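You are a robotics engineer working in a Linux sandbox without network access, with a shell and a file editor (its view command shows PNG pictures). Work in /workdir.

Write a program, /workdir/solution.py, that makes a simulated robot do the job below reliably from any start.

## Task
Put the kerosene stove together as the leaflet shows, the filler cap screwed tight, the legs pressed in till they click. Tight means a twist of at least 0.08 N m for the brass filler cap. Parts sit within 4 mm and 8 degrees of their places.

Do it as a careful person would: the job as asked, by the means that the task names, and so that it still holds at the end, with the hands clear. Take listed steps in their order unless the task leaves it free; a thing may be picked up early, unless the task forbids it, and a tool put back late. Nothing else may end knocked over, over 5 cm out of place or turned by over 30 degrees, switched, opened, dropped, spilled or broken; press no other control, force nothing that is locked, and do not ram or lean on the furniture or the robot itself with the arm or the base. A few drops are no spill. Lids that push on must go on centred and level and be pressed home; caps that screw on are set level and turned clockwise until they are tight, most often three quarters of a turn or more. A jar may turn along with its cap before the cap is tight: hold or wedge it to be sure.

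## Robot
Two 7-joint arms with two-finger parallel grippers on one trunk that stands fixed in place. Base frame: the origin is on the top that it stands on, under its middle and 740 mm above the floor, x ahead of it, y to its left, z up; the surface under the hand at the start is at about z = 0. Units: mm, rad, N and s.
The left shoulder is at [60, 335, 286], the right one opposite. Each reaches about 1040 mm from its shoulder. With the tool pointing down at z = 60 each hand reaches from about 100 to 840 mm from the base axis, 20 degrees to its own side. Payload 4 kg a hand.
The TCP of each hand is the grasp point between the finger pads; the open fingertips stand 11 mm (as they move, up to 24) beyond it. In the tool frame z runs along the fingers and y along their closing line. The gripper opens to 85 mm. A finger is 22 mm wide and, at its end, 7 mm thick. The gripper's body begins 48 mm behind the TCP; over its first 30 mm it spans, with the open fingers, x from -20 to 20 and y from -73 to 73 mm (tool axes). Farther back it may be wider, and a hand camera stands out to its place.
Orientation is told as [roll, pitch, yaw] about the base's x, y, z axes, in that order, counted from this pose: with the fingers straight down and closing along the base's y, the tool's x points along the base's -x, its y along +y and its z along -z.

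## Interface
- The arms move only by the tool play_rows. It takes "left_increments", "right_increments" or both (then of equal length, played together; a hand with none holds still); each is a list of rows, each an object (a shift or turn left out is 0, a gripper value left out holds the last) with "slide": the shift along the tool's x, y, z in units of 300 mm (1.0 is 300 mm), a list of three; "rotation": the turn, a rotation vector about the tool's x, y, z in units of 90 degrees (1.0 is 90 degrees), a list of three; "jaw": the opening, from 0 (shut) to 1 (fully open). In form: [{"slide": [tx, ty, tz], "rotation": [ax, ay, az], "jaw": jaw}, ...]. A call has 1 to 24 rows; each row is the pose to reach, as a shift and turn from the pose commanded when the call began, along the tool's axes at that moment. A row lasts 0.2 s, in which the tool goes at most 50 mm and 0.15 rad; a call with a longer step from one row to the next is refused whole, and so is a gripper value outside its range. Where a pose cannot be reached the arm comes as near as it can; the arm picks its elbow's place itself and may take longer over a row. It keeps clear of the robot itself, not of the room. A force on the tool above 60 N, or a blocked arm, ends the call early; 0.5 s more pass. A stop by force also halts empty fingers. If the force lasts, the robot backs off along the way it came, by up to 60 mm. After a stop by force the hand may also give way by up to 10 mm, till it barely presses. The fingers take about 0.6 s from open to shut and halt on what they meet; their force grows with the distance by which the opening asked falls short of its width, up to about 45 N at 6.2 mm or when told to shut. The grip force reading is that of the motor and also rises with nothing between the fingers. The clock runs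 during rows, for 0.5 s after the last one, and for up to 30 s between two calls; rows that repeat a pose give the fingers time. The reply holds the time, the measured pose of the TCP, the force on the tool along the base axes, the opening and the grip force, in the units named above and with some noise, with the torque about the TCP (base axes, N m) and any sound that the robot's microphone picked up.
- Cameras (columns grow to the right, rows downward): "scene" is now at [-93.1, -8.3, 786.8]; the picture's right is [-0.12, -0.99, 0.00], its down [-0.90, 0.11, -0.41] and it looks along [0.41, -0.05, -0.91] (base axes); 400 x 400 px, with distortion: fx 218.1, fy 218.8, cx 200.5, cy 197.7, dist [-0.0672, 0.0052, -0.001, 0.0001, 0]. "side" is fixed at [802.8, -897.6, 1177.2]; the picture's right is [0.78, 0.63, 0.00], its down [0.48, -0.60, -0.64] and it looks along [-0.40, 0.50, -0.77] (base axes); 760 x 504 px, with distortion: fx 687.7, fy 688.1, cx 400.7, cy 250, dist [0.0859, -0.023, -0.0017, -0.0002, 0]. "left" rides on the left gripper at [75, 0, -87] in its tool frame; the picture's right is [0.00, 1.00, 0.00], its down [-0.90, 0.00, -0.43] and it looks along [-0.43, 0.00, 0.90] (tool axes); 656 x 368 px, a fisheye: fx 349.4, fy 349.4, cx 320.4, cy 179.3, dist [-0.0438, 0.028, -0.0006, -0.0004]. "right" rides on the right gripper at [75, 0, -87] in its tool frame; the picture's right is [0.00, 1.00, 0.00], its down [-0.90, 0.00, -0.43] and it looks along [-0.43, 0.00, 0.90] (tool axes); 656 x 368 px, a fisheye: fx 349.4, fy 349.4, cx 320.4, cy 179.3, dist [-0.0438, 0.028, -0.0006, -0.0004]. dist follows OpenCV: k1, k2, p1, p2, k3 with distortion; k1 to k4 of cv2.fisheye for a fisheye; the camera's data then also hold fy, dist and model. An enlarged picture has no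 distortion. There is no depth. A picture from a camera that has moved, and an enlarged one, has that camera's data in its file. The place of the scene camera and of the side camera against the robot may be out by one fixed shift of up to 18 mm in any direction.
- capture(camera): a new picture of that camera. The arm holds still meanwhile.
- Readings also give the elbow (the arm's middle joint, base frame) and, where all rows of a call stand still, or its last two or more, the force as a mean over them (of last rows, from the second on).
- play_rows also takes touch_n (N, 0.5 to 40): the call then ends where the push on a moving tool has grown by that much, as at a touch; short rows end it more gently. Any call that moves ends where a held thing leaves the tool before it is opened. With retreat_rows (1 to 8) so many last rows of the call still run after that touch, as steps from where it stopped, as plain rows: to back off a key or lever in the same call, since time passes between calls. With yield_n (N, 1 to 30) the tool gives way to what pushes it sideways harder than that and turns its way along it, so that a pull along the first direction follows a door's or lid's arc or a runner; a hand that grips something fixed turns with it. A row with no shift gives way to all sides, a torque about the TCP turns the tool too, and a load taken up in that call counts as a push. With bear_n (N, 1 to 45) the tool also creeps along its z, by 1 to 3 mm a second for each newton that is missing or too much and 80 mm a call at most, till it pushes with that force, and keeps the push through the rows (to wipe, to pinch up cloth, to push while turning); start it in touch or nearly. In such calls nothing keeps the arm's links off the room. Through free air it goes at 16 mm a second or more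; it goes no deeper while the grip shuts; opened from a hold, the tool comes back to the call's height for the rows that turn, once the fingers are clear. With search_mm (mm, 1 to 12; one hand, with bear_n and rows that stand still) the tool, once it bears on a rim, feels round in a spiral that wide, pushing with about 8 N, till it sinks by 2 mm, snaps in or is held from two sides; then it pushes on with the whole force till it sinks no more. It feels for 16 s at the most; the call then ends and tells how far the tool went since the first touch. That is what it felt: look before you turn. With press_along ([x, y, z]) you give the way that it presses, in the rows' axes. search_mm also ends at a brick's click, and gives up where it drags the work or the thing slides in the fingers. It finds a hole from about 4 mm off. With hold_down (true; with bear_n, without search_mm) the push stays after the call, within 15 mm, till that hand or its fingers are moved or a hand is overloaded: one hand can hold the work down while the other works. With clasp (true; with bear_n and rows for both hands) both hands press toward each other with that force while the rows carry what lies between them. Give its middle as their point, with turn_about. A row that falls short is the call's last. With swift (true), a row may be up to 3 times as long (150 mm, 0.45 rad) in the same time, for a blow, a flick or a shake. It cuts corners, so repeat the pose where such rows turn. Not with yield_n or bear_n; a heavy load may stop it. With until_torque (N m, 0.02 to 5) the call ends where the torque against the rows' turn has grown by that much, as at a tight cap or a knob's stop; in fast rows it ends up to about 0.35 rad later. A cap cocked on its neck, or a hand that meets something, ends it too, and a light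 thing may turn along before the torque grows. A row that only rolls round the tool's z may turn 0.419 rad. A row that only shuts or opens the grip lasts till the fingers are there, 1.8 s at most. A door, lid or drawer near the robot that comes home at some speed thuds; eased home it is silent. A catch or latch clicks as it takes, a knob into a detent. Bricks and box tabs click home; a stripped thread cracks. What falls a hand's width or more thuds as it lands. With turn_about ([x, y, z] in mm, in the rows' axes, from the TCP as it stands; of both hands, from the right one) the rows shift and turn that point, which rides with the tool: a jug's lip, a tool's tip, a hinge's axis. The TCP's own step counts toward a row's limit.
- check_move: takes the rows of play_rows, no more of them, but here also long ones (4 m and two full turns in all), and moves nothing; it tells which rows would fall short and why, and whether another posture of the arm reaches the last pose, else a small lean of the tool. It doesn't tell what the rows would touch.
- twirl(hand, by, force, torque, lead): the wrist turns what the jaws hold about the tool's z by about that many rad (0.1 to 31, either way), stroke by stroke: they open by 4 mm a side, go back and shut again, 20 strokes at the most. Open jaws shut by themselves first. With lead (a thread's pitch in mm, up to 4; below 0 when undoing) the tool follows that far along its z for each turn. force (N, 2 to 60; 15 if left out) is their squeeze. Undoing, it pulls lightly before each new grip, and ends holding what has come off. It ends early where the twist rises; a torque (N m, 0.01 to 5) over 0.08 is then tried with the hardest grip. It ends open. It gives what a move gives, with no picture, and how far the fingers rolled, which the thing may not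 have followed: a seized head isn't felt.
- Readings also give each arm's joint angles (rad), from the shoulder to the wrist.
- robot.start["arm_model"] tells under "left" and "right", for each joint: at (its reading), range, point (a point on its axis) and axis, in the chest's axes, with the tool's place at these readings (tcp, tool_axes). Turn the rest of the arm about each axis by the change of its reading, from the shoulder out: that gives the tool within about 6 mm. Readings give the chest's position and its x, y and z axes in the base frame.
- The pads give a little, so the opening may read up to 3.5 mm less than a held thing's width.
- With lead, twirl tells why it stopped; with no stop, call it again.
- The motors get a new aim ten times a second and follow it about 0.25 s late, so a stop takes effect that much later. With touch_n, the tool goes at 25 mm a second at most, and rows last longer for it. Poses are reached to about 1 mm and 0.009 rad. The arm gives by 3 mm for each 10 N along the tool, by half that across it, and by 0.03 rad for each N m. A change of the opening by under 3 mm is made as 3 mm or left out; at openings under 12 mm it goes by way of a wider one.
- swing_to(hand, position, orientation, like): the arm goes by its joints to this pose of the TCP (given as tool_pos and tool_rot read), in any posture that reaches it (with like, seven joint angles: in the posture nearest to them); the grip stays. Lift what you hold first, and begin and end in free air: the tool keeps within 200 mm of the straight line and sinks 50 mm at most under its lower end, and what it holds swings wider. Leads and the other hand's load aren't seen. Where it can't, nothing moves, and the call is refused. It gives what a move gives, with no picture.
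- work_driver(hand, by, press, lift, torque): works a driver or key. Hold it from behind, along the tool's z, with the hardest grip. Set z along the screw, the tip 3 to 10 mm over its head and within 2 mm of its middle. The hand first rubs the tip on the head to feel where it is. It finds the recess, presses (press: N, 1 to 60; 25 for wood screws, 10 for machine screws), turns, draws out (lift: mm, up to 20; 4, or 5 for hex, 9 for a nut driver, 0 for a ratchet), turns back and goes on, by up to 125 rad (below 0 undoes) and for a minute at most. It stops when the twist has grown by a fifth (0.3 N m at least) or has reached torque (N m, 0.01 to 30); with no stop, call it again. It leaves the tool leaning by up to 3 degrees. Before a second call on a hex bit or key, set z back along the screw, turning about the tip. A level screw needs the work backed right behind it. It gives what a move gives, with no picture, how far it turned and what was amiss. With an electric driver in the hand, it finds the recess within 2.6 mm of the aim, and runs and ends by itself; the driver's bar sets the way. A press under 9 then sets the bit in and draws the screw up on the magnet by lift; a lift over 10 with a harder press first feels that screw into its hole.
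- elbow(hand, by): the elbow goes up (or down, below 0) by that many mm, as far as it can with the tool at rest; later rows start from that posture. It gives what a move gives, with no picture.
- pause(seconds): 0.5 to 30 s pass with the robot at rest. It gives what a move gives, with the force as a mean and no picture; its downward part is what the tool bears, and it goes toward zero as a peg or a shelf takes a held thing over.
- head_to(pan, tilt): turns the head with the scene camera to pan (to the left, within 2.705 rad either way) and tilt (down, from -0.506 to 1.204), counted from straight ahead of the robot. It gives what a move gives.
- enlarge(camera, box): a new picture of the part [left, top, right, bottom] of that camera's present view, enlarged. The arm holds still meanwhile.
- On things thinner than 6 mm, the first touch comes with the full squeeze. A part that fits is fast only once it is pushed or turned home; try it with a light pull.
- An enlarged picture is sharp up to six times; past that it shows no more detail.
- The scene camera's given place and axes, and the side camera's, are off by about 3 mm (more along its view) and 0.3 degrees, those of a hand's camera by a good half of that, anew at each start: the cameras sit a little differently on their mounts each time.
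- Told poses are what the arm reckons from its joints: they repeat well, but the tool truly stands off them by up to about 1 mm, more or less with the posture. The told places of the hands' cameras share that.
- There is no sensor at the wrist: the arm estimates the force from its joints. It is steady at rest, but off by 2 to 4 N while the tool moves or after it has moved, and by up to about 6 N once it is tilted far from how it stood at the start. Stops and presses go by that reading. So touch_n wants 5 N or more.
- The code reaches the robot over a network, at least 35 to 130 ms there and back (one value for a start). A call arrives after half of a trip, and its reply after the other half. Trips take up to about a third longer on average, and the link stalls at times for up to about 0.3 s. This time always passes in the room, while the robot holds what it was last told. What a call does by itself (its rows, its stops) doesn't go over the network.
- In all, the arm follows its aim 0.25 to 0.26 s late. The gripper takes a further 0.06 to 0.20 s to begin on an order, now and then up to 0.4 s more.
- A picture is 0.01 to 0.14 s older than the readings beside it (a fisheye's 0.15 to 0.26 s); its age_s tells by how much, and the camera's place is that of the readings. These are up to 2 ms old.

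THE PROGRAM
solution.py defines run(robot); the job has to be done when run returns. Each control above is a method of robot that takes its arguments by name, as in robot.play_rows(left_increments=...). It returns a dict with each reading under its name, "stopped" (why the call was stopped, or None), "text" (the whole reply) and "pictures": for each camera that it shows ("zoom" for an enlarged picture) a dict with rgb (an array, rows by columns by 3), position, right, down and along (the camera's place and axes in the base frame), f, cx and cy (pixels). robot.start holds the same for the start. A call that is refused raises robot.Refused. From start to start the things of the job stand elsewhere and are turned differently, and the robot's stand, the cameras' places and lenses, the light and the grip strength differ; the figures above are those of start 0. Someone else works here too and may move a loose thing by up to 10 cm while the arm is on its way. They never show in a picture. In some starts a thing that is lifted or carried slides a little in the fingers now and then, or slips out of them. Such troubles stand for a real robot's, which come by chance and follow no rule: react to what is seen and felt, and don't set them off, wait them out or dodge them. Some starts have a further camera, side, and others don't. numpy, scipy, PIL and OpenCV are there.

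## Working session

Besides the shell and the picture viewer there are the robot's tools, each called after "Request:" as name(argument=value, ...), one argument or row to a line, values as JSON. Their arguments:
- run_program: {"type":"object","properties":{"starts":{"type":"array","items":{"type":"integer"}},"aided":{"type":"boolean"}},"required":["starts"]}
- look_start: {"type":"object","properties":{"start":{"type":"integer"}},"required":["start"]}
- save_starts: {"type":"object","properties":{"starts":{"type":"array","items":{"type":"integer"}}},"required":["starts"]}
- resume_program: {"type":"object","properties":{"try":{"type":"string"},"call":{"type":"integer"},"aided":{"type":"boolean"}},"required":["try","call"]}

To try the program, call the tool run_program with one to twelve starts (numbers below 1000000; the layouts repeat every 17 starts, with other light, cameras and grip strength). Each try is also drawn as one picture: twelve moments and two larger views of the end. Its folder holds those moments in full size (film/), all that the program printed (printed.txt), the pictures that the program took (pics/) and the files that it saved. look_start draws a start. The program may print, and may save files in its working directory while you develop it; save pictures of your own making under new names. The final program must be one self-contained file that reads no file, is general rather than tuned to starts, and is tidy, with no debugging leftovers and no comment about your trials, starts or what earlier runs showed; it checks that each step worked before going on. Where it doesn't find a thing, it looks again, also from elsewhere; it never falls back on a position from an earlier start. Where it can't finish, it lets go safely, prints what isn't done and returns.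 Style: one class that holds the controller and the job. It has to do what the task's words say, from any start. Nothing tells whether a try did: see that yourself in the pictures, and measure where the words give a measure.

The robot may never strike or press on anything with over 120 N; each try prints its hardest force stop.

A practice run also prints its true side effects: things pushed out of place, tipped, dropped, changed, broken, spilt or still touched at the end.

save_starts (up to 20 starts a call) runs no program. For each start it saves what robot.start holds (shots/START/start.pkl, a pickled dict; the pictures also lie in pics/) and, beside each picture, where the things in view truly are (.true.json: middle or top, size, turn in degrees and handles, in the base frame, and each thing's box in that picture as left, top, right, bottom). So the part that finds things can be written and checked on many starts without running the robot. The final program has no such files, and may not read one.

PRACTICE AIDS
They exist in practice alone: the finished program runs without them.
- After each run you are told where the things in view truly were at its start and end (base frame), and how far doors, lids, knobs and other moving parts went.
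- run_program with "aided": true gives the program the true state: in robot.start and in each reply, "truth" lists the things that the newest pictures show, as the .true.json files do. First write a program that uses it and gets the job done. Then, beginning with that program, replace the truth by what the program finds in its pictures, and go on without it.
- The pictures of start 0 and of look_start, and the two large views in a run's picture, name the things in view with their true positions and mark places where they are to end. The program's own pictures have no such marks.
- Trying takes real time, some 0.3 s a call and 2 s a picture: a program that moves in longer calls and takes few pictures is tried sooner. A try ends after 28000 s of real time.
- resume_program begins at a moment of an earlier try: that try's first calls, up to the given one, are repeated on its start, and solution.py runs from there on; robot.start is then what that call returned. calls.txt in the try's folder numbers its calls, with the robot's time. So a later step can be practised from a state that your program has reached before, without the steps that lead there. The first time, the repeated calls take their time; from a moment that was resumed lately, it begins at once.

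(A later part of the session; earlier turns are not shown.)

```bash
cd /workdir/dev && cat src/c_arm.py src/d_grips.py src/e_class.py
```

```text
# ---------------------------------------------------------------- arm kinematics

def arm_geometry(model, chest):
    """An arm's joints with all its readings at zero."""
    points, axes = np.array(model["point"] + [model["tcp"]]), np.array(model["axis"])
    tool = np.array(model["tool_axes"]).T
    for joint in reversed(range(7)):
        back = turn(axes[joint], -model["at"][joint])
        points[joint + 1:] = (points[joint + 1:] - points[joint]) @ back.T + points[joint]
        axes[joint + 1:], tool = axes[joint + 1:] @ back.T, back @ tool
    return Record(points=points + chest, axes=axes.round(), tool=tool.round(), limits=np.array(model["range"]))


def forward(arm, joints):
    """For each set of joint angles, the places of the joints and the pose of the tool."""
    joints = np.atleast_2d(joints)
    rotation, places = np.eye(3), [np.tile(arm.points[0], (len(joints), 1))]
    for joint in range(7):
        rotation = rotation @ turn(arm.axes[joint], joints[:, joint])
        places.append(places[-1] + rotation @ (arm.points[joint + 1] - arm.points[joint]))
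    return np.stack(places, 1), frame(places[-1], rotation @ arm.tool)


def postures(arm, tool):
    """Joint angles that reach a tool pose, and for each set how awkward it is."""
    upper, fore, wrist = np.diff(arm.points[[1, 3, 5, 7], 2])
    aim = tool[:3, 3] - wrist * tool[:3, 2] - arm.points[1]
    if not 240 < np.linalg.norm(aim) < upper + fore - 6:
        return np.zeros((0, 7)), np.zeros(0)
    swivel, flip, fold = (grid.ravel() for grid in np.meshgrid(np.arange(-60, 61, 15) * DEG, (1, -1), (1, -1)))
    aim = np.tile(aim, (len(swivel), 1))
    for _ in range(3):
        span = np.linalg.norm(aim, axis=1, keepdims=True)
        line, span = aim / span, np.clip(span, upper - fore + 1, upper + fore - 0.01)
        up = Z - line * line[:, 2:]
        up /= np.linalg.norm(up, axis=1, keepdims=True)
        out = np.cos(swivel)[:, None] * up + np.sin(swivel)[:, None] * np.cross(line, up)
        along = (upper ** 2 - fore ** 2 + span ** 2) / (2 * span)
        elbow = along * line + np.sqrt(upper ** 2 - along ** 2) * out
        q1, q2 = np.arctan2(flip * elbow[:, 1], flip * elbow[:, 0]), flip * np.arccos(np.clip(elbow[:, 2] / upper, -1, 1))
        shoulder = turn(Z, q1) @ turn(Y, q2)
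        forearm = np.einsum("nji,nj->ni", shoulder, line * span - elbow) / fore
        q3, q4 = np.arctan2(forearm[:, 1], forearm[:, 0]), np.arccos(np.clip(forearm[:, 2], -1, 1))
        rest = np.swapaxes(shoulder @ turn(Z, q3) @ turn(Y, q4), 1, 2) @ tool[:3, :3] @ arm.tool.T
        q5, q6 = np.arctan2(fold * rest[:, 1, 2], fold * rest[:, 0, 2]), fold * np.arccos(np.clip(rest[:, 2, 2], -1, 1))
        q7 = np.arctan2(fold * rest[:, 2, 1], -fold * rest[:, 2, 0])
        joints = np.stack([q1, q2, q3, q4, q5, q6, q7], 1) * arm.axes.sum(1)
        miss = tool[:3, 3] - forward(arm, joints)[1][:, :3, 3]
        aim = aim + miss
    room = np.minimum(joints - arm.limits[:, 0], arm.limits[:, 1] - joints).min(1)
    awkward = 2 * swivel ** 2 + 3 * np.maximum(0.4 - room, 0) + 0.4 * (np.abs(q3) + np.abs(q5)) + (fold < 0)
    good = (np.linalg.norm(miss, axis=1) < 2) & (room > 0.06)
    return joints[good], awkward[good]


def arm_balls(places):
    """The centres and radii of balls that cover an arm, from the places of its joints."""
    links = [(places[:, 0] * (1, 1, 0), places[:, 1], 6), (places[:, 1], places[:, 3], 8),
             (places[:, 3], places[:, 5], 7), (places[:, 5], places[:, 6], 4)]
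    centres = np.concatenate([np.linspace(a, b, count, axis=1) for a, b, count in links], 1)
    return centres, np.repeat([52.0, 58.0, 52.0, 46.0], [count for _, _, count in links])


def arm_things(arm, joints):
    """An arm's links as things that stand in the way."""
    places = forward(arm, joints)[0][0]
    ends = [places[0] * (1, 1, 0), *places[[1, 3, 5, 6]]]
    return [Record(kind="arm", model=model, pose=frame(a, Rotation.align_vectors([b - a], [Z])[0].as_matrix()))
            for model, a, b in zip(LINKS, ends, ends[1:])]


def tool_pose(position, yaw, lean=0.0):
    """The tool pointing down with its camera looking toward yaw, its fingers leaning that way."""
    return frame(position, turn(Z, yaw) @ turn(Y, -lean) @ DOWN)


# ---------------------------------------------------------------- grips

LEANS = np.array([0, 15, -15, 30, -30, 45, -45, 60, -60, 70, -70]) * DEG


def pinch(at, width, spare, yaw=0.0, leans=LEANS):
    """Grips whose fingertips, when upright, end at a point of a part that is so wide there.

    spare is by how much the fingers open beyond that width to come and go.
    """
    grips = []
    for lean in leans:
        pivot = np.array(at) + (0, 0, 7 + 5 * abs(np.sin(lean)))
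        tool = tool_pose(pivot, yaw, lean) @ frame((0, 0, 7 - finger_reach(width)))
        grips.append(Record(tool=tool, width=width, spare=spare, lean=abs(lean)))
    return grips


GRIPS = {
    "cap": pinch((0, 0, 5), 26.8, 12),
    "wick": pinch((0, 0, 43), 7.8, 9),
    "narrow tube": pinch((0, 0, 55), 48.2, 14),
    "spreader": pinch((0, 0, 11), 16, 12),
    "wide tube": pinch((0, 44.3, 76), 5.5, 8) + pinch((0, -44.3, 76), 5.5, 8),
    "leg": pinch((0, 0, 84), 13, 9),
    "ring": [grip for angle in np.array([0, 30, 60, 90]) * DEG for side in (-90, 90)
             for grip in pinch(polar(71.4, angle, 1.2), 41.2, 12, angle + side * DEG, LEANS[:7])],
    "rest": pinch((-3, 0, 13), 8.9, 10) + pinch((-3, 0, 13), 8.9, 10, np.pi),
}


def spins(model):
    """The turns about its z that leave a model as it is."""
    return frame(rotation=turn(Z, np.linspace(0, 2 * np.pi, model.fold or 24, endpoint=False)))


# ---------------------------------------------------------------- the job

class StoveBuilder:
    """Drives both arms to put the stove together."""

    def __init__(self, robot):
        self.robot, self.now = robot, robot.start
        self.arms = {hand: arm_geometry(self.now["arm_model"][hand], self.now["chest position"]) for hand in HANDS}
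        self.lenses = {hand: self.now["pictures"][hand] for hand in HANDS}
        self.mounts = {hand: inverse(self.tool(hand)) @ camera_pose(self.lenses[hand]) for hand in HANDS}
        self.corrections = {hand: np.eye(4) for hand in HANDS}
        self.table = table_outline(self.now["pictures"]["scene"])
        self.things, self.held = [], dict.fromkeys(HANDS)
        self.floor = 285.0
        self.moved = True

    # ------------------------------------------------------------ readings and moves

    def act(self, control, **arguments):
        """Call a control that moves something, and keep its readings."""
        try:
            self.now = getattr(self.robot, control)(**arguments)
        except self.robot.Refused as refusal:
            raise RuntimeError(f"{control} was refused: {refusal}") from refusal
        self.moved = control != "pause"
        for hand, thing in self.held.items():
            if thing:
                thing.pose = self.tool(hand) @ thing.in_hand
        return self.now

    def tool(self, hand):
        rotation = Rotation.from_euler("xyz", self.now[hand + "_tool_rot"]).as_matrix() @ DOWN
        return frame(self.now[hand + "_tool_pos"], rotation)

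    def joints(self, hand):
        return np.array(self.now[hand + "_joint angles"])

    def opening(self, hand):
        return self.now[hand + "_gripper_width"]

    def rows(self, hand, goal, step):
        """Rows that take the tool straight to a pose, with steps of at most that many mm."""
        move = inverse(self.tool(hand)) @ goal
        rotation = Rotation.from_matrix(move[:3, :3]).as_rotvec()
        count = int(min(24, max(np.linalg.norm(move[:3, 3]) / step, np.linalg.norm(rotation) / 0.12) + 1))
        return [{"slide": (move[:3, 3] * part / 300).tolist(), "rotation": (rotation * part / (np.pi / 2)).tolist()}
                for part in np.arange(1, count + 1) / count]

    def line(self, hand, goal, step=30.0, **options):
        """Move straight to a pose.  Gives why the move was stopped, or None."""
        return self.act("play_rows", **{hand + "_increments": self.rows(hand, goal, step)}, **options)["stopped"]

    def reach(self, hand, goal, tolerance=2.0, point=(0, 0, 0)):
        """Move straight to a pose through free air, and correct till a point of the tool frame is there."""
        for _ in range(4):
            tool = self.tool(hand)
            miss = carried(goal, point) - carried(tool, point)
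            askew = Rotation.from_matrix(goal[:3, :3] @ tool[:3, :3].T).magnitude() > 0.013
            if not askew and np.linalg.norm(miss * (1, 1, 0.4)) < tolerance:
                return
            stopped = self.line(hand, goal if askew else shifted(tool, miss * (1 if np.abs(miss).max() > 1.2 else 0.7)))
            if stopped:
                raise RuntimeError(f"the {hand} hand was stopped: {stopped}")
        if np.linalg.norm(self.tool(hand)[:3, 3] - goal[:3, 3]) > 4:
            raise RuntimeError(f"the {hand} hand fell short")

    def sink(self, hand, depth, step, touch):
        """Go straight down until the push has grown by touch.  Gives how far short of the depth that was."""
        goal = shifted(self.tool(hand), -depth * Z)
        self.line(hand, goal, step, touch_n=touch)
        return self.tool(hand)[2, 3] - goal[2, 3]

    def set_jaw(self, hand, opening):
        self.act("play_rows", **{hand + "_increments": [{"jaw": float(np.clip(opening / 85, 0, 1))}] * 2})

    # ------------------------------------------------------------ paths

    def body(self, hand):
        """An arm's links and its gripper as things."""
        gripper = Record(kind="hand", model=hand_model(round(self.opening(hand))), pose=self.tool(hand))
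        return arm_things(self.arms[hand], self.joints(hand)) + [gripper]

    def standing(self, *but):
        """The things that are in no hand, but for those named."""
        return [thing for thing in self.things if not any(thing is other for other in (*but, *self.held.values()))]

    def room(self, hand, joints, obstacles):
        """The least distance from an arm with its load, in each of the postures, to the obstacles."""
        places, tools = forward(self.arms[hand], joints)
        points = hand_model(round(self.opening(hand))).skin[::5]
        if self.held[hand]:
            points = np.vstack([points, carried(self.held[hand].in_hand, self.held[hand].model.skin[::5])])
        points = carried(tools, points)
        balls, radii = arm_balls(places)
        own_base = self.body(hand)[:1]
        return min(gap(points, [MAST, *own_base, *obstacles]), gap(balls[:, 6:], [MAST, *obstacles], radii[6:]),
                   points[..., 2].min() - self.floor, 110 - outside(self.table, points).max())

    def posture(self, hand, tool, near):
        """The handiest joint angles for a tool pose when coming from others, and their cost."""
        joints, awkward = postures(self.arms[hand], tool)
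        if not len(joints):
            return None, np.inf
        cost = awkward + np.abs(joints - near) @ (0.2, 0.2, 0.2, 0.2, 0.2, 0.2, 0.1)
        return joints[cost.argmin()], cost.min()

    def sweep(self, hand, first, last):
        """The postures that a swing goes through."""
        return np.linspace(first, last, int(np.abs(last - first) @ (25, 25, 15, 20, 12, 12, 6)) + 2)

    def route(self, hand, goal, obstacles):
        """A free way to a tool pose: the pose to rise to first, and the postures to swing through."""
        start, here = self.tool(hand), self.joints(hand)
        needed = min(14.0, self.room(hand, here, obstacles) - 1)
        shoulder = self.arms[hand].points[1]
        middle = (start[:3, 3] + goal[:3, 3]) / 2 - shoulder
        detours = [None] + [tool_pose(shoulder + polar(400, np.arctan2(middle[1], middle[0]) * share, 90), yaw)
                            for share in (1, 0) for yaw in (np.pi, np.pi / 2, -np.pi / 2)]
        lowest = min(start[2, 3], goal[2, 3])
        for detour in detours:
            for height in np.arange(lowest, 420, 30):
                risen, above = (shifted(pose, Z * max(0, height - pose[2, 3])) for pose in (start, goal))
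                first = here if risen[2, 3] - start[2, 3] < 1 else self.posture(hand, risen, here)[0]
                stops = [first]
                for pose in (detour, above):
                    if pose is not None and stops[-1] is not None:
                        stops.append(self.posture(hand, pose, stops[-1])[0])
                if stops[-1] is None:
                    continue
                below = self.posture(hand, goal, stops[-1])[0]
                if below is None or np.abs(below - stops[-1])[[3, 5, 6]].max() > 1.2:
                    continue
                paths = [self.sweep(hand, a, b) for a, b in zip(stops, stops[1:])]
                least = min(needed, self.room(hand, below, obstacles) - 1)
                if least > 0 and self.room(hand, np.vstack(paths), obstacles) >= least:
                    return risen, paths
        return None

    def travel(self, hand, goal):
        """Bring the tool to a pose by a free way, moving the other arm aside if need be."""
        other = HANDS[hand == "left"]
        route = self.route(hand, goal, self.standing() + self.body(other))
        if route is None:
            self.park(other, goal)
            route = self.route(hand, goal, self.standing() + self.body(other))
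        if route is None:
            raise RuntimeError(f"the {hand} hand has no free way")
        self.follow(hand, route, goal)

    def follow(self, hand, route, goal):
        risen, paths = route
        self.reach(hand, risen, 5.0)
        for path in paths:
            legs = int(np.abs(path[-1] - path[0])[:6].max() / 1.1) + 1
            for joints in np.linspace(path[0], path[-1], legs + 1)[1:]:
                tool = forward(self.arms[hand], joints)[1][0]
                angles = Rotation.from_matrix(tool[:3, :3] @ DOWN).as_euler("xyz")
                self.act("swing_to", hand=hand, position=tool[:3, 3].tolist(), orientation=angles.tolist(), like=joints.tolist())
                if self.now["stopped"]:
                    raise RuntimeError(f"the {hand} hand was stopped: {self.now['stopped']}")
        self.reach(hand, goal, 3.0)

    def park(self, hand, *busy):
        """Take an arm up and away from the stove and from the poses that the other one needs."""
        other, shoulder = HANDS[hand == "left"], self.arms[hand].points[1]
        avoided = np.array([pose[:3, 3] for pose in busy] + [thing.pose[:3, 3] for thing in self.of_kind("tank")])
        choices = []
        for bearing in np.arange(-15, 106, 15) * DEG * np.sign(shoulder[1]):
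            for radius in (260, 340):
                place = shoulder + polar(radius, bearing, 105)
                apart = np.linalg.norm((avoided - place)[:, :2], axis=1).min(initial=420)
                for yaw in np.arange(0, 360, 45) * DEG:
                    tool = tool_pose(place, yaw)
                    choices.append((self.posture(hand, tool, self.joints(hand))[1] - apart / 60, len(choices), tool))
        for cost, _, tool in sorted(choices)[:40]:
            route = np.isfinite(cost) and self.route(hand, tool, self.standing() + self.body(other))
            if route:
                return self.follow(hand, route, tool)
        raise RuntimeError(f"the {hand} arm cannot get out of the way")

    def take_turn(self, hand, *busy):
        """See that the other arm leaves this one room at the stove and at the poses."""
        other = HANDS[hand == "left"]
        tool = self.tool(other)
        places = [pose[:3, 3] for pose in busy] + [thing.pose[:3, 3] for thing in self.of_kind("tank")]
        if tool[2, 3] < 330 or any(np.linalg.norm((place - tool[:3, 3])[:2]) < 300 for place in places):
            self.park(other, *busy)

    # ------------------------------------------------------------ looking

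    def eye(self, hand, tool):
        return tool @ self.mounts[hand] @ self.corrections[hand]

    def view(self, hand, points=None):
        """A picture of a hand's camera: all of it, or enlarged around some points."""
        if self.moved:
            self.act("pause", seconds=0.5)
        if points is None:
            picture, scale = self.robot.capture(camera=hand)["pictures"][hand], 1.0
        else:
            picture = self.robot.enlarge(camera=hand, box=self.window(hand, points))["pictures"]["zoom"]
            scale = min(1.0, np.linalg.norm(points.mean(0) - picture["position"]) / picture["f"] / FINEST)
        robot = [MAST, *self.body(HANDS[hand == "left"]), *[self.body(hand)[k] for k in (0, 1, 4)]]
        return Record(rgb=cv2.resize(picture["rgb"], None, fx=scale, fy=scale, interpolation=cv2.INTER_AREA),
                      pose=camera_pose(picture) @ self.corrections[hand], f=picture["f"] * scale,
                      centre=(picture["cx"] * scale - 0.5, picture["cy"] * scale - 0.5), robot=robot, cache={},
                      fisheye=picture["dist"] if picture.get("model") == "fisheye" else None)

    def window(self, hand, points):
        """The box of a hand camera's picture that holds the points."""
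        lens = self.lenses[hand]
        whole = Record(pose=self.eye(hand, self.tool(hand)), f=lens["f"], centre=(lens["cx"], lens["cy"]), fisheye=lens["dist"])
        pixels, size = project(whole, points), np.array(lens["rgb"].shape[1::-1])
        low, high = np.clip(pixels.min(0), 0, size), np.clip(pixels.max(0), 0, size)
        half = np.minimum(max((high - low).max() / 2 + 6, 50), size / 2)
        middle = np.clip((low + high) / 2, half, size - half)
        return [int(value) for value in (*(middle - half), *(middle + half))]

    def around(self, thing, margin):
        """Points that span a thing and a margin around it."""
        points = carried(thing.pose, thing.model.skin[::3])
        return np.vstack([points + margin * way for way in (X, -X, Y, -Y)])

    def vantage(self, target, spot, hands=HANDS, unlike=None):
        """The hand and tool pose that best bring a target, in plain sight, to a spot of the tool frame."""
        choices = []
        for hand in hands:
            for lean in np.array([0, -20, 20, -40, 40]) * DEG:
                for yaw in np.arange(0, 360, 30) * DEG:
                    tool = tool_pose(target, yaw, lean) @ frame(-np.array(spot))
                    joints, cost = self.posture(hand, tool, self.joints(hand))
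                    if joints is not None:
                        sight = self.eye(hand, tool)[:3, 3] - target
                        cost += 2 * angle_between(sight, Z) + np.linalg.norm(target - self.arms[hand].points[1]) / 150
                        if unlike is not None:
                            cost += 3 * max(0, 0.9 - angle_between(sight, unlike - target))
                        choices.append((cost, len(choices), hand, tool, joints))
        probes = target + np.array([(0, 0, 0), (12, 0, 0), (-12, 0, 0), (0, 12, 0), (0, -12, 0)])
        for _, _, hand, tool, joints in sorted(choices):
            blockers = [MAST, *self.standing(), *(self.body(side)[0] for side in HANDS)]
            if self.room(hand, joints, self.standing()) > 25 and \
                    hidden(probes, self.eye(hand, tool)[:3, 3], blockers).mean() < 0.5:
                return hand, tool
        return None

    def of_kind(self, kind):
        return [thing for thing in self.things if thing.kind == kind]

    # ------------------------------------------------------------ finding everything

    def rise(self):
        """Lift both hands above all that can stand on the table."""
        for hand in HANDS:
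            self.set_jaw(hand, 85)
            self.line(hand, shifted(self.tool(hand), Z * max(0, 370 - self.tool(hand)[2, 3])))

    def find(self, wanted, near=None):
        """Look over the table, from a place outward, till things of the wanted kinds are found.

        Gives the kinds that are still missing.
        """
        spots, views, missing = grid(self.table, 50) + 15 * Z, [], list(wanted)
        interest = np.ones(len(spots)) if near is None else 0.02 + np.exp(-((spots - near) ** 2).sum(1) / 120 ** 2)
        closeness = np.exp(-((spots[:, None] - spots) ** 2).sum(2) / (200 if near is None else 90) ** 2)
        for _ in range(20):
            unseen = interest * np.prod([1 - 0.9 * clarity(view, spots, self.things) for view in views], axis=0)
            best = (closeness @ unseen).argmax()
            interest = interest * (1 - 0.6 * closeness[best])
            found = self.vantage(spots[best], (-90, 0, 345))
            if not found or not self.attempt(self.travel, *found):
                continue
            views.append(self.view(found[0]))
            for kind in list(missing):
                thing = self.spot(found[0], kind, views)
                if thing:
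                    self.things += self.unpacked(thing)
                    missing.remove(kind)
            if not missing:
                break
        return missing

    def spot(self, hand, kind, views):
        """A thing of a kind that the last view shows and that an enlarged picture bears out."""
        if kind == "leaflet":
            return next((thing for thing in search(kind, views, self.things, self.table)[:1]
                         if thing.merit > SURE and thing.shown > 0.8), None)
        for guess in search(kind, views[-1:], self.things, self.table)[:2]:
            if guess.merit > SURE / 3 and guess.shown > 0.6:
                closer = self.view(hand, self.around(guess, 25))
                area = square(carried(guess.pose, guess.model.centre), guess.model.size * 0.7 + 15)
                for thing in search(kind, [closer], self.things, area, guesses=[guess])[:1]:
                    if thing.merit > SURE and thing.shown > 0.6:
                        return thing
        return None

    def attempt(self, step, *arguments):
        """Whether a step works."""
        try:
            step(*arguments)
        except RuntimeError as trouble:
            print(trouble)
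            return False
        return True

    def survey(self):
        """Find the tank, the leaflet and all the parts."""
        missing = self.find(["tank", "leaflet", "ring", "leg stand", "wick stand", "wide tube", "narrow tube",
                             "spreader", "cap", "rest", "rest", "rest"])
        if {"tank", "leaflet"} & set(missing):
            raise RuntimeError("these could not be found: " + ", ".join(missing))
        self.floor, self.tank = 0.0, self.of_kind("tank")[0]

    def unpacked(self, thing):
        """The things that a found one consists of."""
        if not thing.kind.endswith(" stand"):
            return [thing]
        pin = thing.kind.split()[0]
        block, holes = STANDS[pin]
        return [Record(kind=kind, model=MODELS[kind], pose=thing.pose @ frame(place), fitted=False)
                for kind, place in [(block, (0, 0, 0))] + [(pin, hole) for hole in holes]]

    def calibrate(self, hand):
        """Find how a camera truly sits on its hand, by turning it above the tank."""
        tank, views = self.tank, []
        middle = carried(tank.pose, (0, 0, 92))
        found = self.vantage(middle, (0, 0, 190), [hand])
        if not found:
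            return
        self.take_turn(hand, found[1])
        self.travel(*found)
        wrist = self.joints(hand)
        for last in sorted((-2.0, 0.0, 2.0), key=lambda angle: -angle * np.sign(wrist[6])):
            joints = np.append(wrist[:6], last + 0.5 * np.sign(wrist[6]))
            self.travel(hand, forward(self.arms[hand], joints)[1][0])
            views.append(self.view(hand, carried(tank.pose, [polar(98, a, 60) for a in np.arange(0, 6.3, 0.4)])))
        others, tries = self.standing(tank), []
        for yaw in np.arange(0, 360, 60) * DEG:
            tried = Record(model=tank.model, pose=tank.pose @ frame(rotation=turn(Z, yaw)))
            tries.append((fit(views[:1], tried, others, freedom_of([5 * X, 5 * Y, 3 * Z], [4 * DEG * Z])), yaw, tried.pose))
        tank.pose = max(tries)[2]
        sights = []
        for view in views:
            seen = Record(model=tank.model, pose=tank.pose)
            if fit([view], seen, others, freedom_of([7 * X, 7 * Y, 4 * Z], [DEG * Z])) > 0.3:
                sights.append((view, seen))
        if len(sights) < 2:
            raise RuntimeError("the tank is not where it was")
        tank.pose, change = hand_eye(sights, others, shifted(tank.pose, -Z * tank.pose[2, 3]))
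        self.corrections[hand] = self.corrections[hand] @ change
```

```bash
cd /workdir/dev && cat src/f_parts.py t_dbg.py t_a.py build.sh brief.sh state.sh
```

```text
    # ------------------------------------------------------------ choosing a grip

    def holds(self, hand, part, pose, grip, near):
        """The ways to hold a part at a pose by a grip that are in reach and touch nothing, the handiest first."""
        others, choices = self.standing(part), []
        fingers = hand_model(round(grip.width + grip.spare)).skin
        fixed = [MAST, *(self.body(side)[0] for side in HANDS)]
        for spin in spins(part.model):
            tool = pose @ spin @ grip.tool
            joints, cost = self.posture(hand, tool, near)
            if joints is None or self.posture(hand, shifted(tool, 110 * Z), joints)[0] is None:
                continue
            points, (balls, radii) = carried(tool, fingers), arm_balls(forward(self.arms[hand], joints)[0])
            free = min(gap(points, others, reach=12), gap(points, fixed) - 8, points[:, 2].min() + 8,
                       gap(balls[:, 6:], [MAST, *others], radii[6:]) - 10)
            if free > 1 and points[:, 2].min() > 0.5:
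                foot = carried(pose, sole(part.model)) + 12 * Z
                cost += (12 - free) / 4 + 4 * hidden(foot, self.eye(hand, tool)[:3, 3], others).mean()
                choices.append(Record(cost=cost, tool=tool, joints=joints, pose=pose @ spin))
        return sorted(choices, key=lambda choice: choice.cost)

    def plan(self, part, seat):
        """The hand, the grip and the holds with which to take a part and to put it on a seat."""
        best = None
        for grip in sorted(GRIPS[part.kind], key=lambda grip: grip.lean):
            if best and best.cost < 8 * grip.lean + 2:
                break
            for hand in HANDS:
                for take in self.holds(hand, part, part.pose, grip, self.joints(hand))[:1]:
                    for put in self.holds(hand, part, seat, grip, take.joints)[:1]:
                        cost = take.cost + put.cost + 8 * grip.lean
                        if best is None or cost < best.cost:
                            best = Record(cost=cost, hand=hand, grip=grip, take=take, put=put)
        return best

    # ------------------------------------------------------------ taking and putting

    def sight(self, hand, thing, shift, earlier=()):
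        """Look at a thing that stands within so many mm of where it is known, and note its place."""
        views = [*earlier, self.view(hand, self.around(thing, shift + 4))]
        seen = Record(model=thing.model, pose=thing.pose)
        freedom = np.vstack([on_table(thing, shift, shift * DEG), freedom_of([(2.5 if earlier else 0.5) * Z])])
        if fit(views, seen, self.standing(thing), freedom) < 0.3:
            raise RuntimeError(f"the {thing.kind} is not where it was")
        thing.pose = seen.pose
        return views

    def straddle(self, hand, part, grip):
        """Bring the open fingers round a part."""
        top = carried(part.pose, part.model.skin)[:, 2].max()
        clear = top - carried(part.pose @ grip.tool, (0, 0, finger_reach(grip.width)))[2]
        self.set_jaw(hand, grip.width + grip.spare)
        self.travel(hand, shifted(part.pose @ grip.tool, Z * (clear + max(70, 120 - top))))
        views = self.sight(hand, part, 10)
        self.reach(hand, shifted(part.pose @ grip.tool, Z * (clear + 8)), 1.5)
        self.sight(hand, part, 2.5, views)
        self.reach(hand, shifted(part.pose @ grip.tool, Z * (clear + 8)), 0.7)
        if self.sink(hand, self.tool(hand)[2, 3] - (part.pose @ grip.tool)[2, 3], 4.0, 9) > 2:
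            raise RuntimeError(f"the fingers ran into something at the {part.kind}")

    def pick(self, hand, part, grip):
        self.straddle(hand, part, grip)
        self.set_jaw(hand, 0)
        part.in_hand, self.held[hand] = inverse(self.tool(hand)) @ part.pose, part
        part.in_hand[1, 3] = inverse(grip.tool)[1, 3]
        self.line(hand, shifted(self.tool(hand), 45 * Z), 10.0)
        if abs(self.opening(hand) - grip.width + 1.0) > 3.0:
            raise RuntimeError(f"the {part.kind} is not in the hand")

    def outlook(self, hand, entry):
        """A pose of the held part near the one at which it enters its seat, from which the seat can be seen."""
        part, choices = self.held[hand], []
        mouth, tool = carried(entry, sole(part.model)), entry @ inverse(part.in_hand)
        back = -tool[:3, 0] * (1, 1, 0) / np.linalg.norm(tool[:2, 0])
        gripper = hand_model(round(self.opening(hand)))
        for aside in (0, 10, 20, 35):
            for height in (10, 20, 35):
                shift = aside * back + height * Z
                load = [Record(model=part.model, pose=shifted(entry, shift)), Record(model=gripper, pose=shifted(tool, shift))]
                if aside == 0 or min(gap(carried(thing.pose, thing.model.skin), self.standing()) for thing in load) > 4:
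                    covered = hidden(mouth, self.eye(hand, load[1].pose)[:3, 3], load).mean()
                    choices.append((covered + np.linalg.norm(shift) / 150, len(choices), load[0].pose))
        return min(choices)[2]

    def aim(self, hand, bases, entry):
        """Look at the held part and at the things that take it.  Gives the pose at which it enters, as now seen."""
        part = self.held[hand]
        points = np.vstack([carried(pose, sole(part.model)) for pose in (part.pose, entry)])
        view = self.view(hand, np.vstack([points + 35 * way for way in (X, -X, Y, -Y)]))
        x, y, z = self.tool(hand)[:3, :3].T
        seen = Record(model=part.model, pose=part.pose)
        if fit([view], seen, self.standing(), freedom_of([1.5 * x, 0.7 * y, 1.5 * z], [0.01 * x, 0.015 * y])) > 0.25:
            part.in_hand, part.pose = inverse(self.tool(hand)) @ seen.pose, seen.pose
        seen = Record(model=joined([(base.model, base.pose) for base in bases]), pose=frame())
        if fit([view], seen, [*self.standing(*bases), part], freedom_of([4 * X, 4 * Y, 1.5 * Z], [0.01 * Z])) < 0.25:
            raise RuntimeError(f"the {bases[0].kind} is not where it was")
        return seen.pose @ entry

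    def hover(self, hand, pose, tolerance=2.0):
        """Move the held part straight to a pose."""
        part = self.held[hand]
        self.reach(hand, pose @ inverse(part.in_hand), tolerance, part.in_hand[:3, 3])

    def insert(self, hand, bases, seat, depth):
        """Lower the held part into a seat that it enters so many mm higher."""
        part, first = self.held[hand], min(depth, 8)
        for _ in range(3):
            self.travel(hand, self.outlook(hand, shifted(seat, depth * Z)) @ inverse(part.in_hand))
            entry = self.aim(hand, bases, shifted(seat, depth * Z))
            self.hover(hand, shifted(entry, Z * (part.pose[2, 3] - entry[2, 3])))
            self.hover(hand, shifted(entry, 3 * Z), 0.5)
            self.sink(hand, 3 + first + (2 if first == depth else 0), 1.0, 7)
            if entry[2, 3] - part.pose[2, 3] < first / 2:
                self.feel(hand)
            if entry[2, 3] - part.pose[2, 3] > first / 2:
                left = part.pose[2, 3] - entry[2, 3] + depth
                if left > 1.5:
                    self.sink(hand, left + 1, 2.5, 7)
                return
            self.line(hand, shifted(self.tool(hand), 10 * Z))
        raise RuntimeError(f"the {part.kind} does not go in")

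    def feel(self, hand):
        """Search for the seat with the held part, which bears on its rim."""
        down = (-Z @ self.tool(hand)[:3, :3]).tolist()
        self.act("play_rows", **{hand + "_increments": [{}] * 3}, bear_n=9, search_mm=3.5, press_along=down)

    def release(self, hand, grip):
        self.set_jaw(hand, grip.width + grip.spare)
        part, self.held[hand] = self.held[hand], None
        self.clear_of(hand, part, grip)

    def clear_of(self, hand, part, grip):
        top = carried(part.pose, part.model.skin)[:, 2].max()
        tips = carried(self.tool(hand), (0, 0, finger_reach(grip.width)))[2]
        self.line(hand, shifted(self.tool(hand), Z * (top + 15 - tips)), 10.0)

    # ------------------------------------------------------------ the steps

    def fetch(self, kind, seat):
        """Pick up a part of a kind for a seat."""
        loose = [thing for thing in self.of_kind(kind) if not thing.fitted]
        for part in sorted(loose, key=lambda thing: np.linalg.norm(thing.pose[:3, 3] - seat[:3, 3])):
            plan = self.plan(part, seat)
            if plan:
                part.pose = plan.take.pose
                self.take_turn(plan.hand, plan.take.tool, plan.put.tool)
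                self.pick(plan.hand, part, plan.grip)
                return part, plan
        raise RuntimeError(f"no {kind} can be reached")

    def install(self, kind, bases, seat, depth):
        part, plan = self.fetch(kind, seat)
        self.insert(plan.hand, bases, plan.put.pose, depth)
        if kind == "leg":
            self.press(plan.hand)
        self.release(plan.hand, plan.grip)
        part.fitted = True
        self.confirm(plan.hand, part)
        return part

    def confirm(self, hand, part):
        view, seen = self.view(hand, self.around(part, 10)), Record(model=part.model, pose=part.pose)
        fit([view], seen, self.standing(part), freedom_of([2 * X, 2 * Y, 2 * Z], [0.03 * X, 0.03 * Y]))

    def press(self, hand):
        for force in (20, 40):
            self.sink(hand, 16, 1.0, force)
            if "click" in self.now["text"]:
                return

    def tighten(self, cap):
        grip = GRIPS["cap"][0]
        _, hand, hold = min((hold.cost, hand, hold) for hand in HANDS
                            for hold in self.holds(hand, cap, cap.pose, grip, self.joints(hand))[:1])
        cap.pose = hold.pose
        self.take_turn(hand, hold.tool)
        self.straddle(hand, cap, grip)
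        self.act("twirl", hand=hand, by=16.0, force=20, torque=0.14, lead=3.0)
        cap.pose = self.tool(hand) @ inverse(grip.tool)
        self.clear_of(hand, cap, grip)

    def assemble(self):
        tank = self.tank
        self.tighten(self.install("cap", [tank], tank.pose @ frame(NECK - 4.5 * Z), 4.5))
        for seat in WICK_SEATS:
            self.install("wick", [tank], tank.pose @ frame(seat), 38)
        narrow = self.install("narrow tube", [tank], tank.pose @ frame(TRAY_FLOOR * Z), 8)
        self.install("spreader", [narrow], narrow.pose @ frame(74 * Z), 6)
        self.install("wide tube", [tank], tank.pose @ frame(TRAY_FLOOR * Z), 8)
        legs = [self.install("leg", [tank], tank.pose @ frame(seat), 10) for seat in LEG_SEATS]
        ring = self.install("ring", legs, tank.pose @ frame(176.5 * Z), 12)
        for pocket in POCKETS:
            self.install("rest", [ring], ring.pose @ pocket, 9)


import pickle, time, traceback, base64, zlib
np.set_printoptions(precision=2,suppress=True,linewidth=200)
LOG=open('log.txt','w')
def log(*a): print(*a,file=LOG,flush=True)
def P(T): return '%s %s'%(T[:3,3].round(2),(Rotation.from_matrix(T[:3,:3]).as_rotvec()/DEG).round(2))
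KIND={id(m):k for k,m in MODELS.items()}
_search=search; QUIET=[0]
def search(kind,*a,**k):
    QUIET[0]+=1; r=_search(kind,*a,**k); QUIET[0]-=1
    
    if r and r[0].merit>0.05: log('search',kind,'ZOOM' if a[0][0].fisheye is None else '',[(round(float(t.merit),2),round(float(t.shown),2),carried(t.pose,t.model.centre).round().tolist()) for t in r[:3]])
    return r
_fit=fit
def fit(views,thing,others,freedom):
    a=thing.pose; s=_fit(views,thing,others,freedom)
    if not QUIET[0]:
        c=thing.model.centre*(1,1,0) if id(thing.model) in KIND else thing.model.centre
        log('  fit',KIND.get(id(thing.model)),[v.n for v in views],'s=%.2f'%s,'at',carried(thing.pose,c),'moved',carried(thing.pose,c)-carried(a,c),(Rotation.from_matrix(thing.pose[:3,:3]@a[:3,:3].T).as_rotvec()/DEG).round(2))
        for v in views:
            if not hasattr(v,'shown'): v.shown=v.rgb.copy()
            pts,_=visible_outline(v,thing,others,7)
            for u in project(v,carried(thing.pose,pts)): cv2.circle(v.shown,(int(round(u[0])),int(round(u[1]))),1,(255,0,0) if 'green' in thing.model.colours else (0,255,255),-1)
            cv2.imwrite('o%03d.jpg'%v.n,v.shown[...,::-1])
    return s
class Dbg(StoveBuilder):
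    n=0; calls=0
    def act(self,control,**a):
        r=super().act(control,**a); self.calls+=1
        h=a.get('hand') or next((h for h in HANDS if h+'_increments' in a),None) or (control=='pause' and next((h for h in HANDS if self.held[h]),None))
        if h:
            extra=[l for l in r['text'].split('\n') if not l.startswith(('clock','left_','right_','chest','head','left joints','right joints','truth'))]
            log('  #%d %.1f %s %s'%(self.calls,r['clock'],control[:5],h[0]),r[h+'_tool_pos'],r[h+'_tool_rot'],'F',r[h+'_ft_force'],'w',r[h+'_gripper_width'],{k:v for k,v in a.items() if k not in('hand','position','orientation','like','seconds',h+'_increments')} or '',r[h+'_joint angles'] if control=='swing_to' else '',' | '.join(extra))
        return r
    def view(self,hand,points=None):
        v=super().view(hand,points); self.n+=1; self.calls+=1; v.n=self.n
        slim=lambda ts:[(t.kind,t.pose) for t in ts]
        d={k:x for k,x in vars(v).items() if k not in('cache','robot','rgb')}
        d.update(hand=hand,now={k:x for k,x in self.now.items() if k not in('pictures','text')},things=slim(self.things),png=cv2.imencode('.png',v.rgb)[1],table=self.table)
        pickle.dump(d,open('v%03d.pkl'%self.n,'wb')); log('  view',self.n,hand,'zoom %.1f'%(v.f/349.4))
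        return v
    def truth(self,name):
        r=self.robot.capture(camera='scene'); self.calls+=1
        log('TRUTH',[(t['centre'],t['yaw'],t['tilt']) for t in r.get('truth',[]) if name in t['name']])
    def confirm(self,hand,part):
        log('RELEASED',part.kind,P(part.pose)); super().confirm(hand,part)
        r=self.robot.capture(camera=hand); self.calls+=1
        ts=sorted(r.get('truth',[]),key=lambda t:np.linalg.norm(np.array(t['centre'])-carried(part.pose,part.model.centre)))
        log('TRUTH',[(t['name'],t['centre'],t['yaw'],t['tilt']) for t in ts[:1]],'mine',carried(part.pose,part.model.centre))
        self.checkpoint(part.kind+' done')
    def plan(self,part,seat):
        t=time.process_time(); p=super().plan(part,seat)
        log('PLAN',part.kind,part.pose[:3,3],p and (p.hand,round(p.cost,1),round(p.grip.lean/DEG)),'%.1fs'%(time.process_time()-t)); return p
    def checkpoint(self,name):
        class Pk(pickle.Pickler):
            def persistent_id(s,o): return KIND.get(id(o))
        d={k:x for k,x in vars(self).items() if k not in('robot','now')}
        d['lenses']={h:{**l,'rgb':np.zeros((368,656,0),np.uint8)} for h,l in self.lenses.items()}
        with open('ck%04d.pkl'%self.calls,'wb') as f: Pk(f).dump(d)
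        log('CHECKPOINT',self.calls,name)
def builder(robot):
    if 'STATE' not in globals(): return Dbg(robot)
    import io
    class Un(pickle.Unpickler):
        def persistent_load(s,k): return MODELS[k]
    b=Dbg.__new__(Dbg); vars(b).update(Un(io.BytesIO(zlib.decompress(base64.b64decode(STATE)))).load()); b.robot=robot; b.now=robot.start
    return b
def run(robot):
    b=builder(robot)
    try:
        b.rise(); b.survey()
        log('FOUND',[(t.kind,t.pose[:3,3].round().tolist()) for t in b.things])
        for h in HANDS: b.calibrate(h)
        b.checkpoint('calibrated')
        b.assemble()
    except Exception: log(traceback.format_exc())
    log('END cpu',time.process_time())
#!/bin/bash
cd /workdir/dev; cat src/*.py > stove.py; cat stove.py "$@" > ../solution.py; python3 -m py_compile ../solution.py
#!/bin/bash
# brief.sh run : events only
for d in /workdir/runs/$1*; do echo "=== $d"; grep -E '^(PLAN|TRUTH|END|Runtime|.*Error)|twirl|left the|click|search_mm|thud|crack|sound|blocked|overload' $d/log.txt | sed 's/; the commanded pose now.*got//; s/ F \[[^]]*\]//' | cut -c1-${2:-300}; cat $d/printed.txt | tail -5; done
#!/bin/bash
# state.sh run call -> t_state.py
python3 -c "
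import base64,zlib,sys,glob
f=glob.glob('/workdir/runs/$1*/ck%04d.pkl'%$2)[0]
open('/workdir/dev/t_state.py','w').write('\nSTATE=%r\n'%base64.b64encode(zlib.compress(open(f,'rb').read())))"
```

```bash
cd /workdir/runs && ls && ls 016_start4 | head -30 && grep -n -B12 -A12 twirl 016_start4/log.txt | cut -c1-330; grep -n twirl 016_start*/log.txt | cut -c1-600
```

```text
002_start1
003_start0
004_start0
005_start0
006_start0
007_start0
007_start3
007_start4
008_start0
009_start0
010_start0
011_start0
012_start0
013_start0
014_start0
015_start0
016_start0
016_start2
016_start4
016_start7
calls.txt
ck0083.pkl
ck0111.pkl
film
film.png
log.txt
o027.jpg
o028.jpg
o029.jpg
o030.jpg
o031.jpg
o032.jpg
o033.jpg
o034.jpg
o035.jpg
o036.jpg
o037.jpg
o038.jpg
o039.jpg
o040.jpg
o041.jpg
pics
printed.txt
solution.py
v001.pkl
v002.pkl
v003.pkl
v004.pkl
v005.pkl
v006.pkl
155-  #114 228.0 swing l [300.0, 575.3, 391.1] [0.002, -0.002, -1.573] F [-0.1, -2.0, 1.6] w 38.8  [-0.726, 0.066, 0.082, 1.52, -0.009, 1.553, -0.759] 
156-  #115 229.4 play_ r [400.1, -335.9, 390.8] [0.0, 0.002, -1.568] F [-0.7, 0.2, -1.6] w 38.8   
157-  #116 231.8 swing r [396.8, -92.0, 283.6] [-0.003, 0.005, -0.52] F [-0.6, -0.7, -0.5] w 38.8  [0.595, 0.278, -0.021, 1.609, 0.003, 1.262, 2.005] 
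158-  #117 234.1 swing r [204.5, 99.0, 167.0] [0.0, 0.005, 0.524] F [-0.8, -0.7, -0.8] w 38.8  [1.215, 0.489, -0.038, 1.696, 0.019, 0.962, 2.405] 
159-  view 37 right zoom 2.6
160-  fit cap [37] s=0.67 at [204.47  97.92  55.13] moved [-0.37 -1.17 -0.1 ] [0. 0. 0.]
161-  #120 236.5 play_ r [204.1, 98.4, 105.2] [0.0, 0.007, 0.522] F [-0.7, 0.1, 0.3] w 38.8   
162-  view 38 right zoom 1.9
163-  fit cap [37, 38] s=0.63 at [204.56  97.95  54.81] moved [ 0.09  0.03 -0.32] [0. 0. 0.]
164-  #123 238.6 play_ r [205.4, 97.5, 105.9] [0.0, 0.005, 0.522] F [-0.7, 0.4, 0.7] w 38.8   
165-  #124 239.4 play_ r [204.3, 97.9, 104.6] [0.0, 0.005, 0.522] F [-0.9, 0.3, 1.3] w 38.8   
166-  #125 241.2 play_ r [204.5, 97.9, 84.0] [0.0, 0.005, 0.522] F [-0.5, 0.4, -1.1] w 38.8 {'touch_n': 9}  
167:  #126 324.2 twirl r [208.9, 99.3, 98.9] [0.002, -0.014, -1.541] F [-0.7, -0.9, -2.8] w 0.0 {'by': 16.0, 'force': 20, 'torque': 0.14, 'lead': 3.0}  fingers rolled: 12.409 | strokes: 5 | stopped: the grip shut on nothing
168-  #127 325.4 play_ r [208.7, 99.7, 127.2] [0.001, -0.012, -1.541] F [-1.5, 1.0, -1.9] w 0.0   
169-PLAN wick [274.34 281.96   4.  ] ('right', np.float64(10.3), 0) 4.4s
170-  #128 332.8 swing l [59.6, 674.8, 390.8] [0.002, -0.005, -0.787] F [0.0, -0.6, 0.7] w 38.8  [-1.45, 0.072, 0.143, 1.517, -0.014, 1.557, -0.761] 
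171-  #129 334.1 play_ r [208.7, 98.6, 127.4] [0.002, -0.014, -1.541] F [-2.2, 0.9, -1.9] w 16.7   
172-  #130 337.2 swing r [273.8, 281.6, 156.0] [-0.002, 0.0, -1.594] F [-1.4, -0.2, -1.5] w 16.7  [1.223, 0.946, -0.021, 0.84, 0.017, 1.358, 0.307] 
173-  view 39 right zoom 2.9
174-  fit wick [39] s=0.62 at [275.09 284.89   3.93] moved [ 0.74  2.93 -0.07] [0. 0. 0.]
175-  #133 339.7 play_ r [275.7, 285.1, 94.9] [-0.002, 0.002, -1.594] F [-1.1, -1.0, -1.4] w 16.7   
176-  view 40 right zoom 2.2
177-  fit wick [39, 40] s=0.61 at [275.13 284.62   3.34] moved [ 0.04 -0.27 -0.59] [0. 0. 0.]
178-  #136 341.7 play_ r [275.7, 285.0, 94.8] [-0.002, 0.0, -1.594] F [-1.2, -1.1, -1.4] w 16.7   
179-  #137 342.5 play_ r [274.7, 285.0, 93.7] [-0.002, 0.0, -1.594] F [-0.6, -1.3, -1.2] w 16.7   
016_start0/log.txt:140:  #94 222.4 twirl r [206.1, -40.6, 80.1] [0.0, -0.016, 1.587] F [-1.5, -0.3, 0.9] w 40.0 {'by': 16.0, 'force': 20, 'torque': 0.14, 'lead': 3.0}  fingers rolled: 11.903 | strokes: 6 | stopped: the twist at the wrist rose to the torque asked for
016_start2/log.txt:122:  #79 194.8 twirl r [205.1, 28.3, 78.7] [0.004, 0.012, 3.007] F [0.1, 0.1, -1.3] w 39.6 {'by': 16.0, 'force': 20, 'torque': 0.14, 'lead': 3.0}  fingers rolled: 13.107 | strokes: 7 | stopped: the twist at the wrist rose to the torque asked for
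016_start4/log.txt:167:  #126 324.2 twirl r [208.9, 99.3, 98.9] [0.002, -0.014, -1.541] F [-0.7, -0.9, -2.8] w 0.0 {'by': 16.0, 'force': 20, 'torque': 0.14, 'lead': 3.0}  fingers rolled: 12.409 | strokes: 5 | stopped: the grip shut on nothing
016_start7/log.txt:145:  #96 254.7 twirl r [203.9, -44.4, 77.6] [0.009, 0.005, -2.536] F [-0.9, 0.3, 0.0] w 0.0 {'by': 16.0, 'force': 20, 'torque': 0.14, 'lead': 3.0}  fingers rolled: 11.694 | strokes: 5 | stopped: the grip shut on nothing
```

View /workdir/start0/pics/000_side.png

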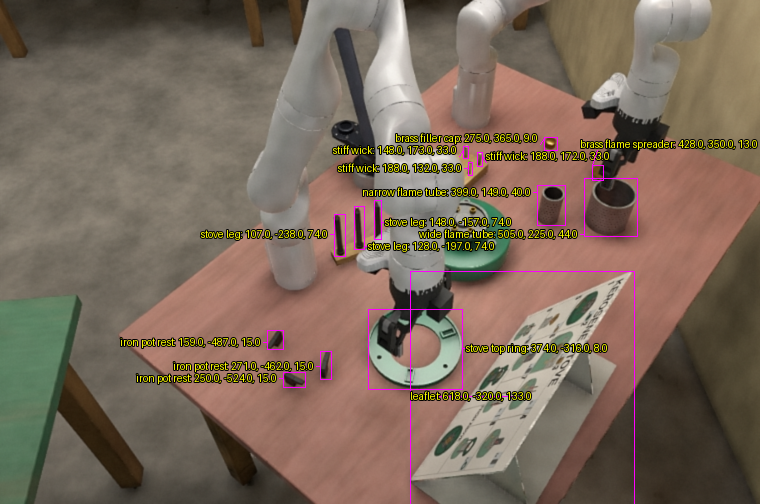

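```bash
cd /workdir/runs && ls 016_start4/film 016_start7/film; sed -n 120,130p 016_start4/calls.txt | cut -c1-300; cat 016_start4/printed.txt | tail; sed -n 125,175p 016_start7/log.txt | cut -c1-260
```

```text
016_start4/film:
00_0s.png
01_17s.png
02_34s.png
03_44s.png
04_62s.png
05_87s.png
06_112s.png
07_138s.png
08_170s.png
09_195s.png
10_232s.png
11_353s.png

016_start7/film:
00_0s.png
01_12s.png
02_32s.png
03_48s.png
04_77s.png
05_89s.png
06_112s.png
07_127s.png
08_154s.png
09_172s.png
10_269s.png
11_283s.png
120 236.5 s play_rows
121 237.6 s pause
122 237.7 s enlarge
123 238.6 s play_rows
124 239.4 s play_rows
125 241.2 s play_rows
126 324.2 s twirl
127 325.4 s play_rows
128 332.8 s swing_to
129 334.1 s play_rows
130 337.2 s swing_to
  fit None [31] s=0.46 at [291.35 -43.6   44.3 ] moved [ 0.03 -0.08  0.21] [0. 0. 0.]
  #79 167.1 play_ r [206.5, -42.4, 110.1] [0.0, 0.023, 3.135] F [0.5, 1.0, -1.2] w 26.9   
  #80 167.9 play_ r [204.9, -41.9, 93.4] [0.0, 0.024, 3.136] F [0.6, 1.1, -0.6] w 26.9   
  #81 168.6 play_ r [206.1, -42.6, 93.4] [0.0, 0.024, 3.135] F [0.7, 1.4, -0.6] w 26.9   
  #82 171.2 play_ r [206.0, -42.7, 84.6] [0.0, 0.023, 3.135] F [0.8, 1.3, 0.0] w 26.9 {'touch_n': 7}  
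  #83 172.3 play_ r [206.0, -42.7, 84.6] [0.0, 0.024, 3.135] F [0.8, 1.3, 0.2] w 38.9   
  #84 173.5 play_ r [205.6, -42.9, 112.6] [-0.002, 0.024, 3.135] F [1.1, 1.4, -1.5] w 38.9   
RELEASED cap [205.66 -43.6   55.04] [ -0.34  -0.13 179.62]
  view 32 right zoom 2.0
  fit cap [32] s=0.73 at [205.48 -43.76  55.12] moved [-0.18 -0.16  0.08] [-0.08  1.29  0.  ]
TRUTH [('brass filler cap', [206.0, -43.0, 65.0], -55.0, 0)] mine [205.63 -43.62  64.04]
CHECKPOINT 87 cap done
  #88 176.2 play_ r [205.6, -43.0, 112.3] [0.0, 0.024, 3.135] F [1.0, 1.4, -1.5] w 38.9   
  #89 177.7 swing r [205.6, -43.8, 167.1] [-0.007, 0.007, 2.874] F [0.8, 1.1, -0.4] w 38.9  [1.1, 0.225, -0.002, 2.119, 0.009, 0.791, -1.375] 
  view 33 right zoom 2.6
  fit cap [33] s=0.71 at [205.63 -43.5   55.38] moved [-0.03  0.11  0.34] [0. 0. 0.]
  #92 180.1 play_ r [205.4, -43.8, 105.6] [-0.005, 0.007, 2.875] F [0.5, 1.5, 0.5] w 38.9   
  view 34 right zoom 1.9
  fit cap [33, 34] s=0.57 at [205.47 -43.51  54.41] moved [-0.16 -0.01 -0.98] [0. 0. 0.]
  #95 183.2 play_ r [205.3, -43.7, 83.5] [-0.005, 0.007, 2.875] F [0.1, 1.5, -0.5] w 38.9 {'touch_n': 9}  
  #96 254.7 twirl r [203.9, -44.4, 77.6] [0.009, 0.005, -2.536] F [-0.9, 0.3, 0.0] w 0.0 {'by': 16.0, 'force': 20, 'torque': 0.14, 'lead': 3.0}  fingers rolled: 11.694 | strokes: 5 | stopped: the grip shut on nothing
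  #97 255.5 play_ r [204.1, -44.5, 95.1] [0.009, 0.007, -2.536] F [0.9, 1.6, -1.8] w 0.0   stopped in row 2 (right hand): the held thing left the tool; the commanded pose is now the measured one
PLAN wick [346.34 116.99   4.  ] ('right', np.float64(10.2), 0) 5.5s
  #98 263.8 swing l [189.7, 560.5, 390.4] [0.002, -0.005, -0.782] F [-0.7, 0.4, 0.5] w 85.2  [-1.025, -0.12, 0.037, 1.703, 0.0, 1.559, -1.299] 
  #99 265.0 play_ r [204.1, -44.5, 95.0] [0.009, 0.005, -2.536] F [1.0, 1.6, -1.8] w 16.8   
  #100 265.9 play_ r [203.7, -44.5, 124.8] [0.009, 0.007, -2.534] F [-0.1, 1.3, -1.3] w 16.8   
  #101 268.5 swing r [347.0, 116.8, 156.6] [0.002, 0.001, -2.911] F [-0.3, 1.4, -0.5] w 16.8  [0.993, 0.654, -0.009, 1.424, 0.009, 1.061, -0.775] 
  view 35 right zoom 2.9
  fit wick [35] s=0.69 at [349.52 117.65   3.84] moved [ 3.18  0.66 -0.16] [0. 0. 0.]
  #104 270.9 play_ r [349.0, 117.4, 94.4] [0.002, 0.001, -2.911] F [1.7, 1.3, -0.3] w 16.8   
  view 36 right zoom 2.1
  fit wick [35, 36] s=0.68 at [349.32 117.58   3.24] moved [-0.2  -0.07 -0.6 ] [0. 0. 0.]
  #107 272.9 play_ r [348.8, 118.5, 93.8] [0.002, 0.003, -2.911] F [1.8, 1.5, -0.5] w 16.8   
  #108 273.7 play_ r [350.0, 117.2, 93.6] [0.002, 0.003, -2.911] F [1.5, 1.9, -0.3] w 16.8   
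  #109 274.5 play_ r [349.9, 117.3, 93.8] [0.0, 0.003, -2.911] F [1.5, 2.0, -0.4] w 16.8   
  #110 276.2 play_ r [349.0, 118.3, 71.2] [0.002, 0.001, -2.911] F [1.5, 1.6, 0.3] w 16.8 {'touch_n': 9}  
  #111 277.4 play_ r [349.1, 118.3, 71.4] [0.002, 0.003, -2.911] F [1.6, 1.6, 0.7] w 7.9   
  #112 278.9 play_ r [349.3, 117.5, 116.8] [0.002, 0.003, -2.911] F [0.6, 1.5, -0.1] w 7.9   
  #113 280.0 play_ r [349.2, 117.9, 146.9] [0.002, 0.001, -2.911] F [0.5, 1.5, -0.2] w 7.9   
  #114 282.0 swing r [311.3, -29.2, 166.2] [0.0, -0.002, -2.883] F [-0.3, 1.2, 0.0] w 7.9  [0.85, 0.37, -0.028, 1.901, 0.012, 0.873, -0.627] 
  #115 283.1 pause r [311.5, -28.9, 166.1] [0.0, -0.002, -2.883] F [-0.3, 1.2, 0.1] w 7.9   
  view 37 right zoom 2.2
  fit wick [37] s=0.68 at [310.64 -29.69  97.44] moved [-0.58 -0.72 -0.5 ] [ 0.28  0.1  -0.  ]
  fit None [37] s=0.04 at [289.31 -42.71  44.12] moved [-2.01  0.81  0.02] [0.   0.   0.24]
Traceback (most recent call last):
  File "solution.py", line 1394, in run
    b.assemble()
    ~~~~~~~~~~^^
  File "solution.py", line 1311, in assemble
    self.install("wick", [tank], tank.pose @ frame(seat), 38)
    ~~~~~~~~~~~~^^^^^^^^^^^^^^^^^^^^^^^^^^^^^^^^^^^^^^^^^^^^^
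```

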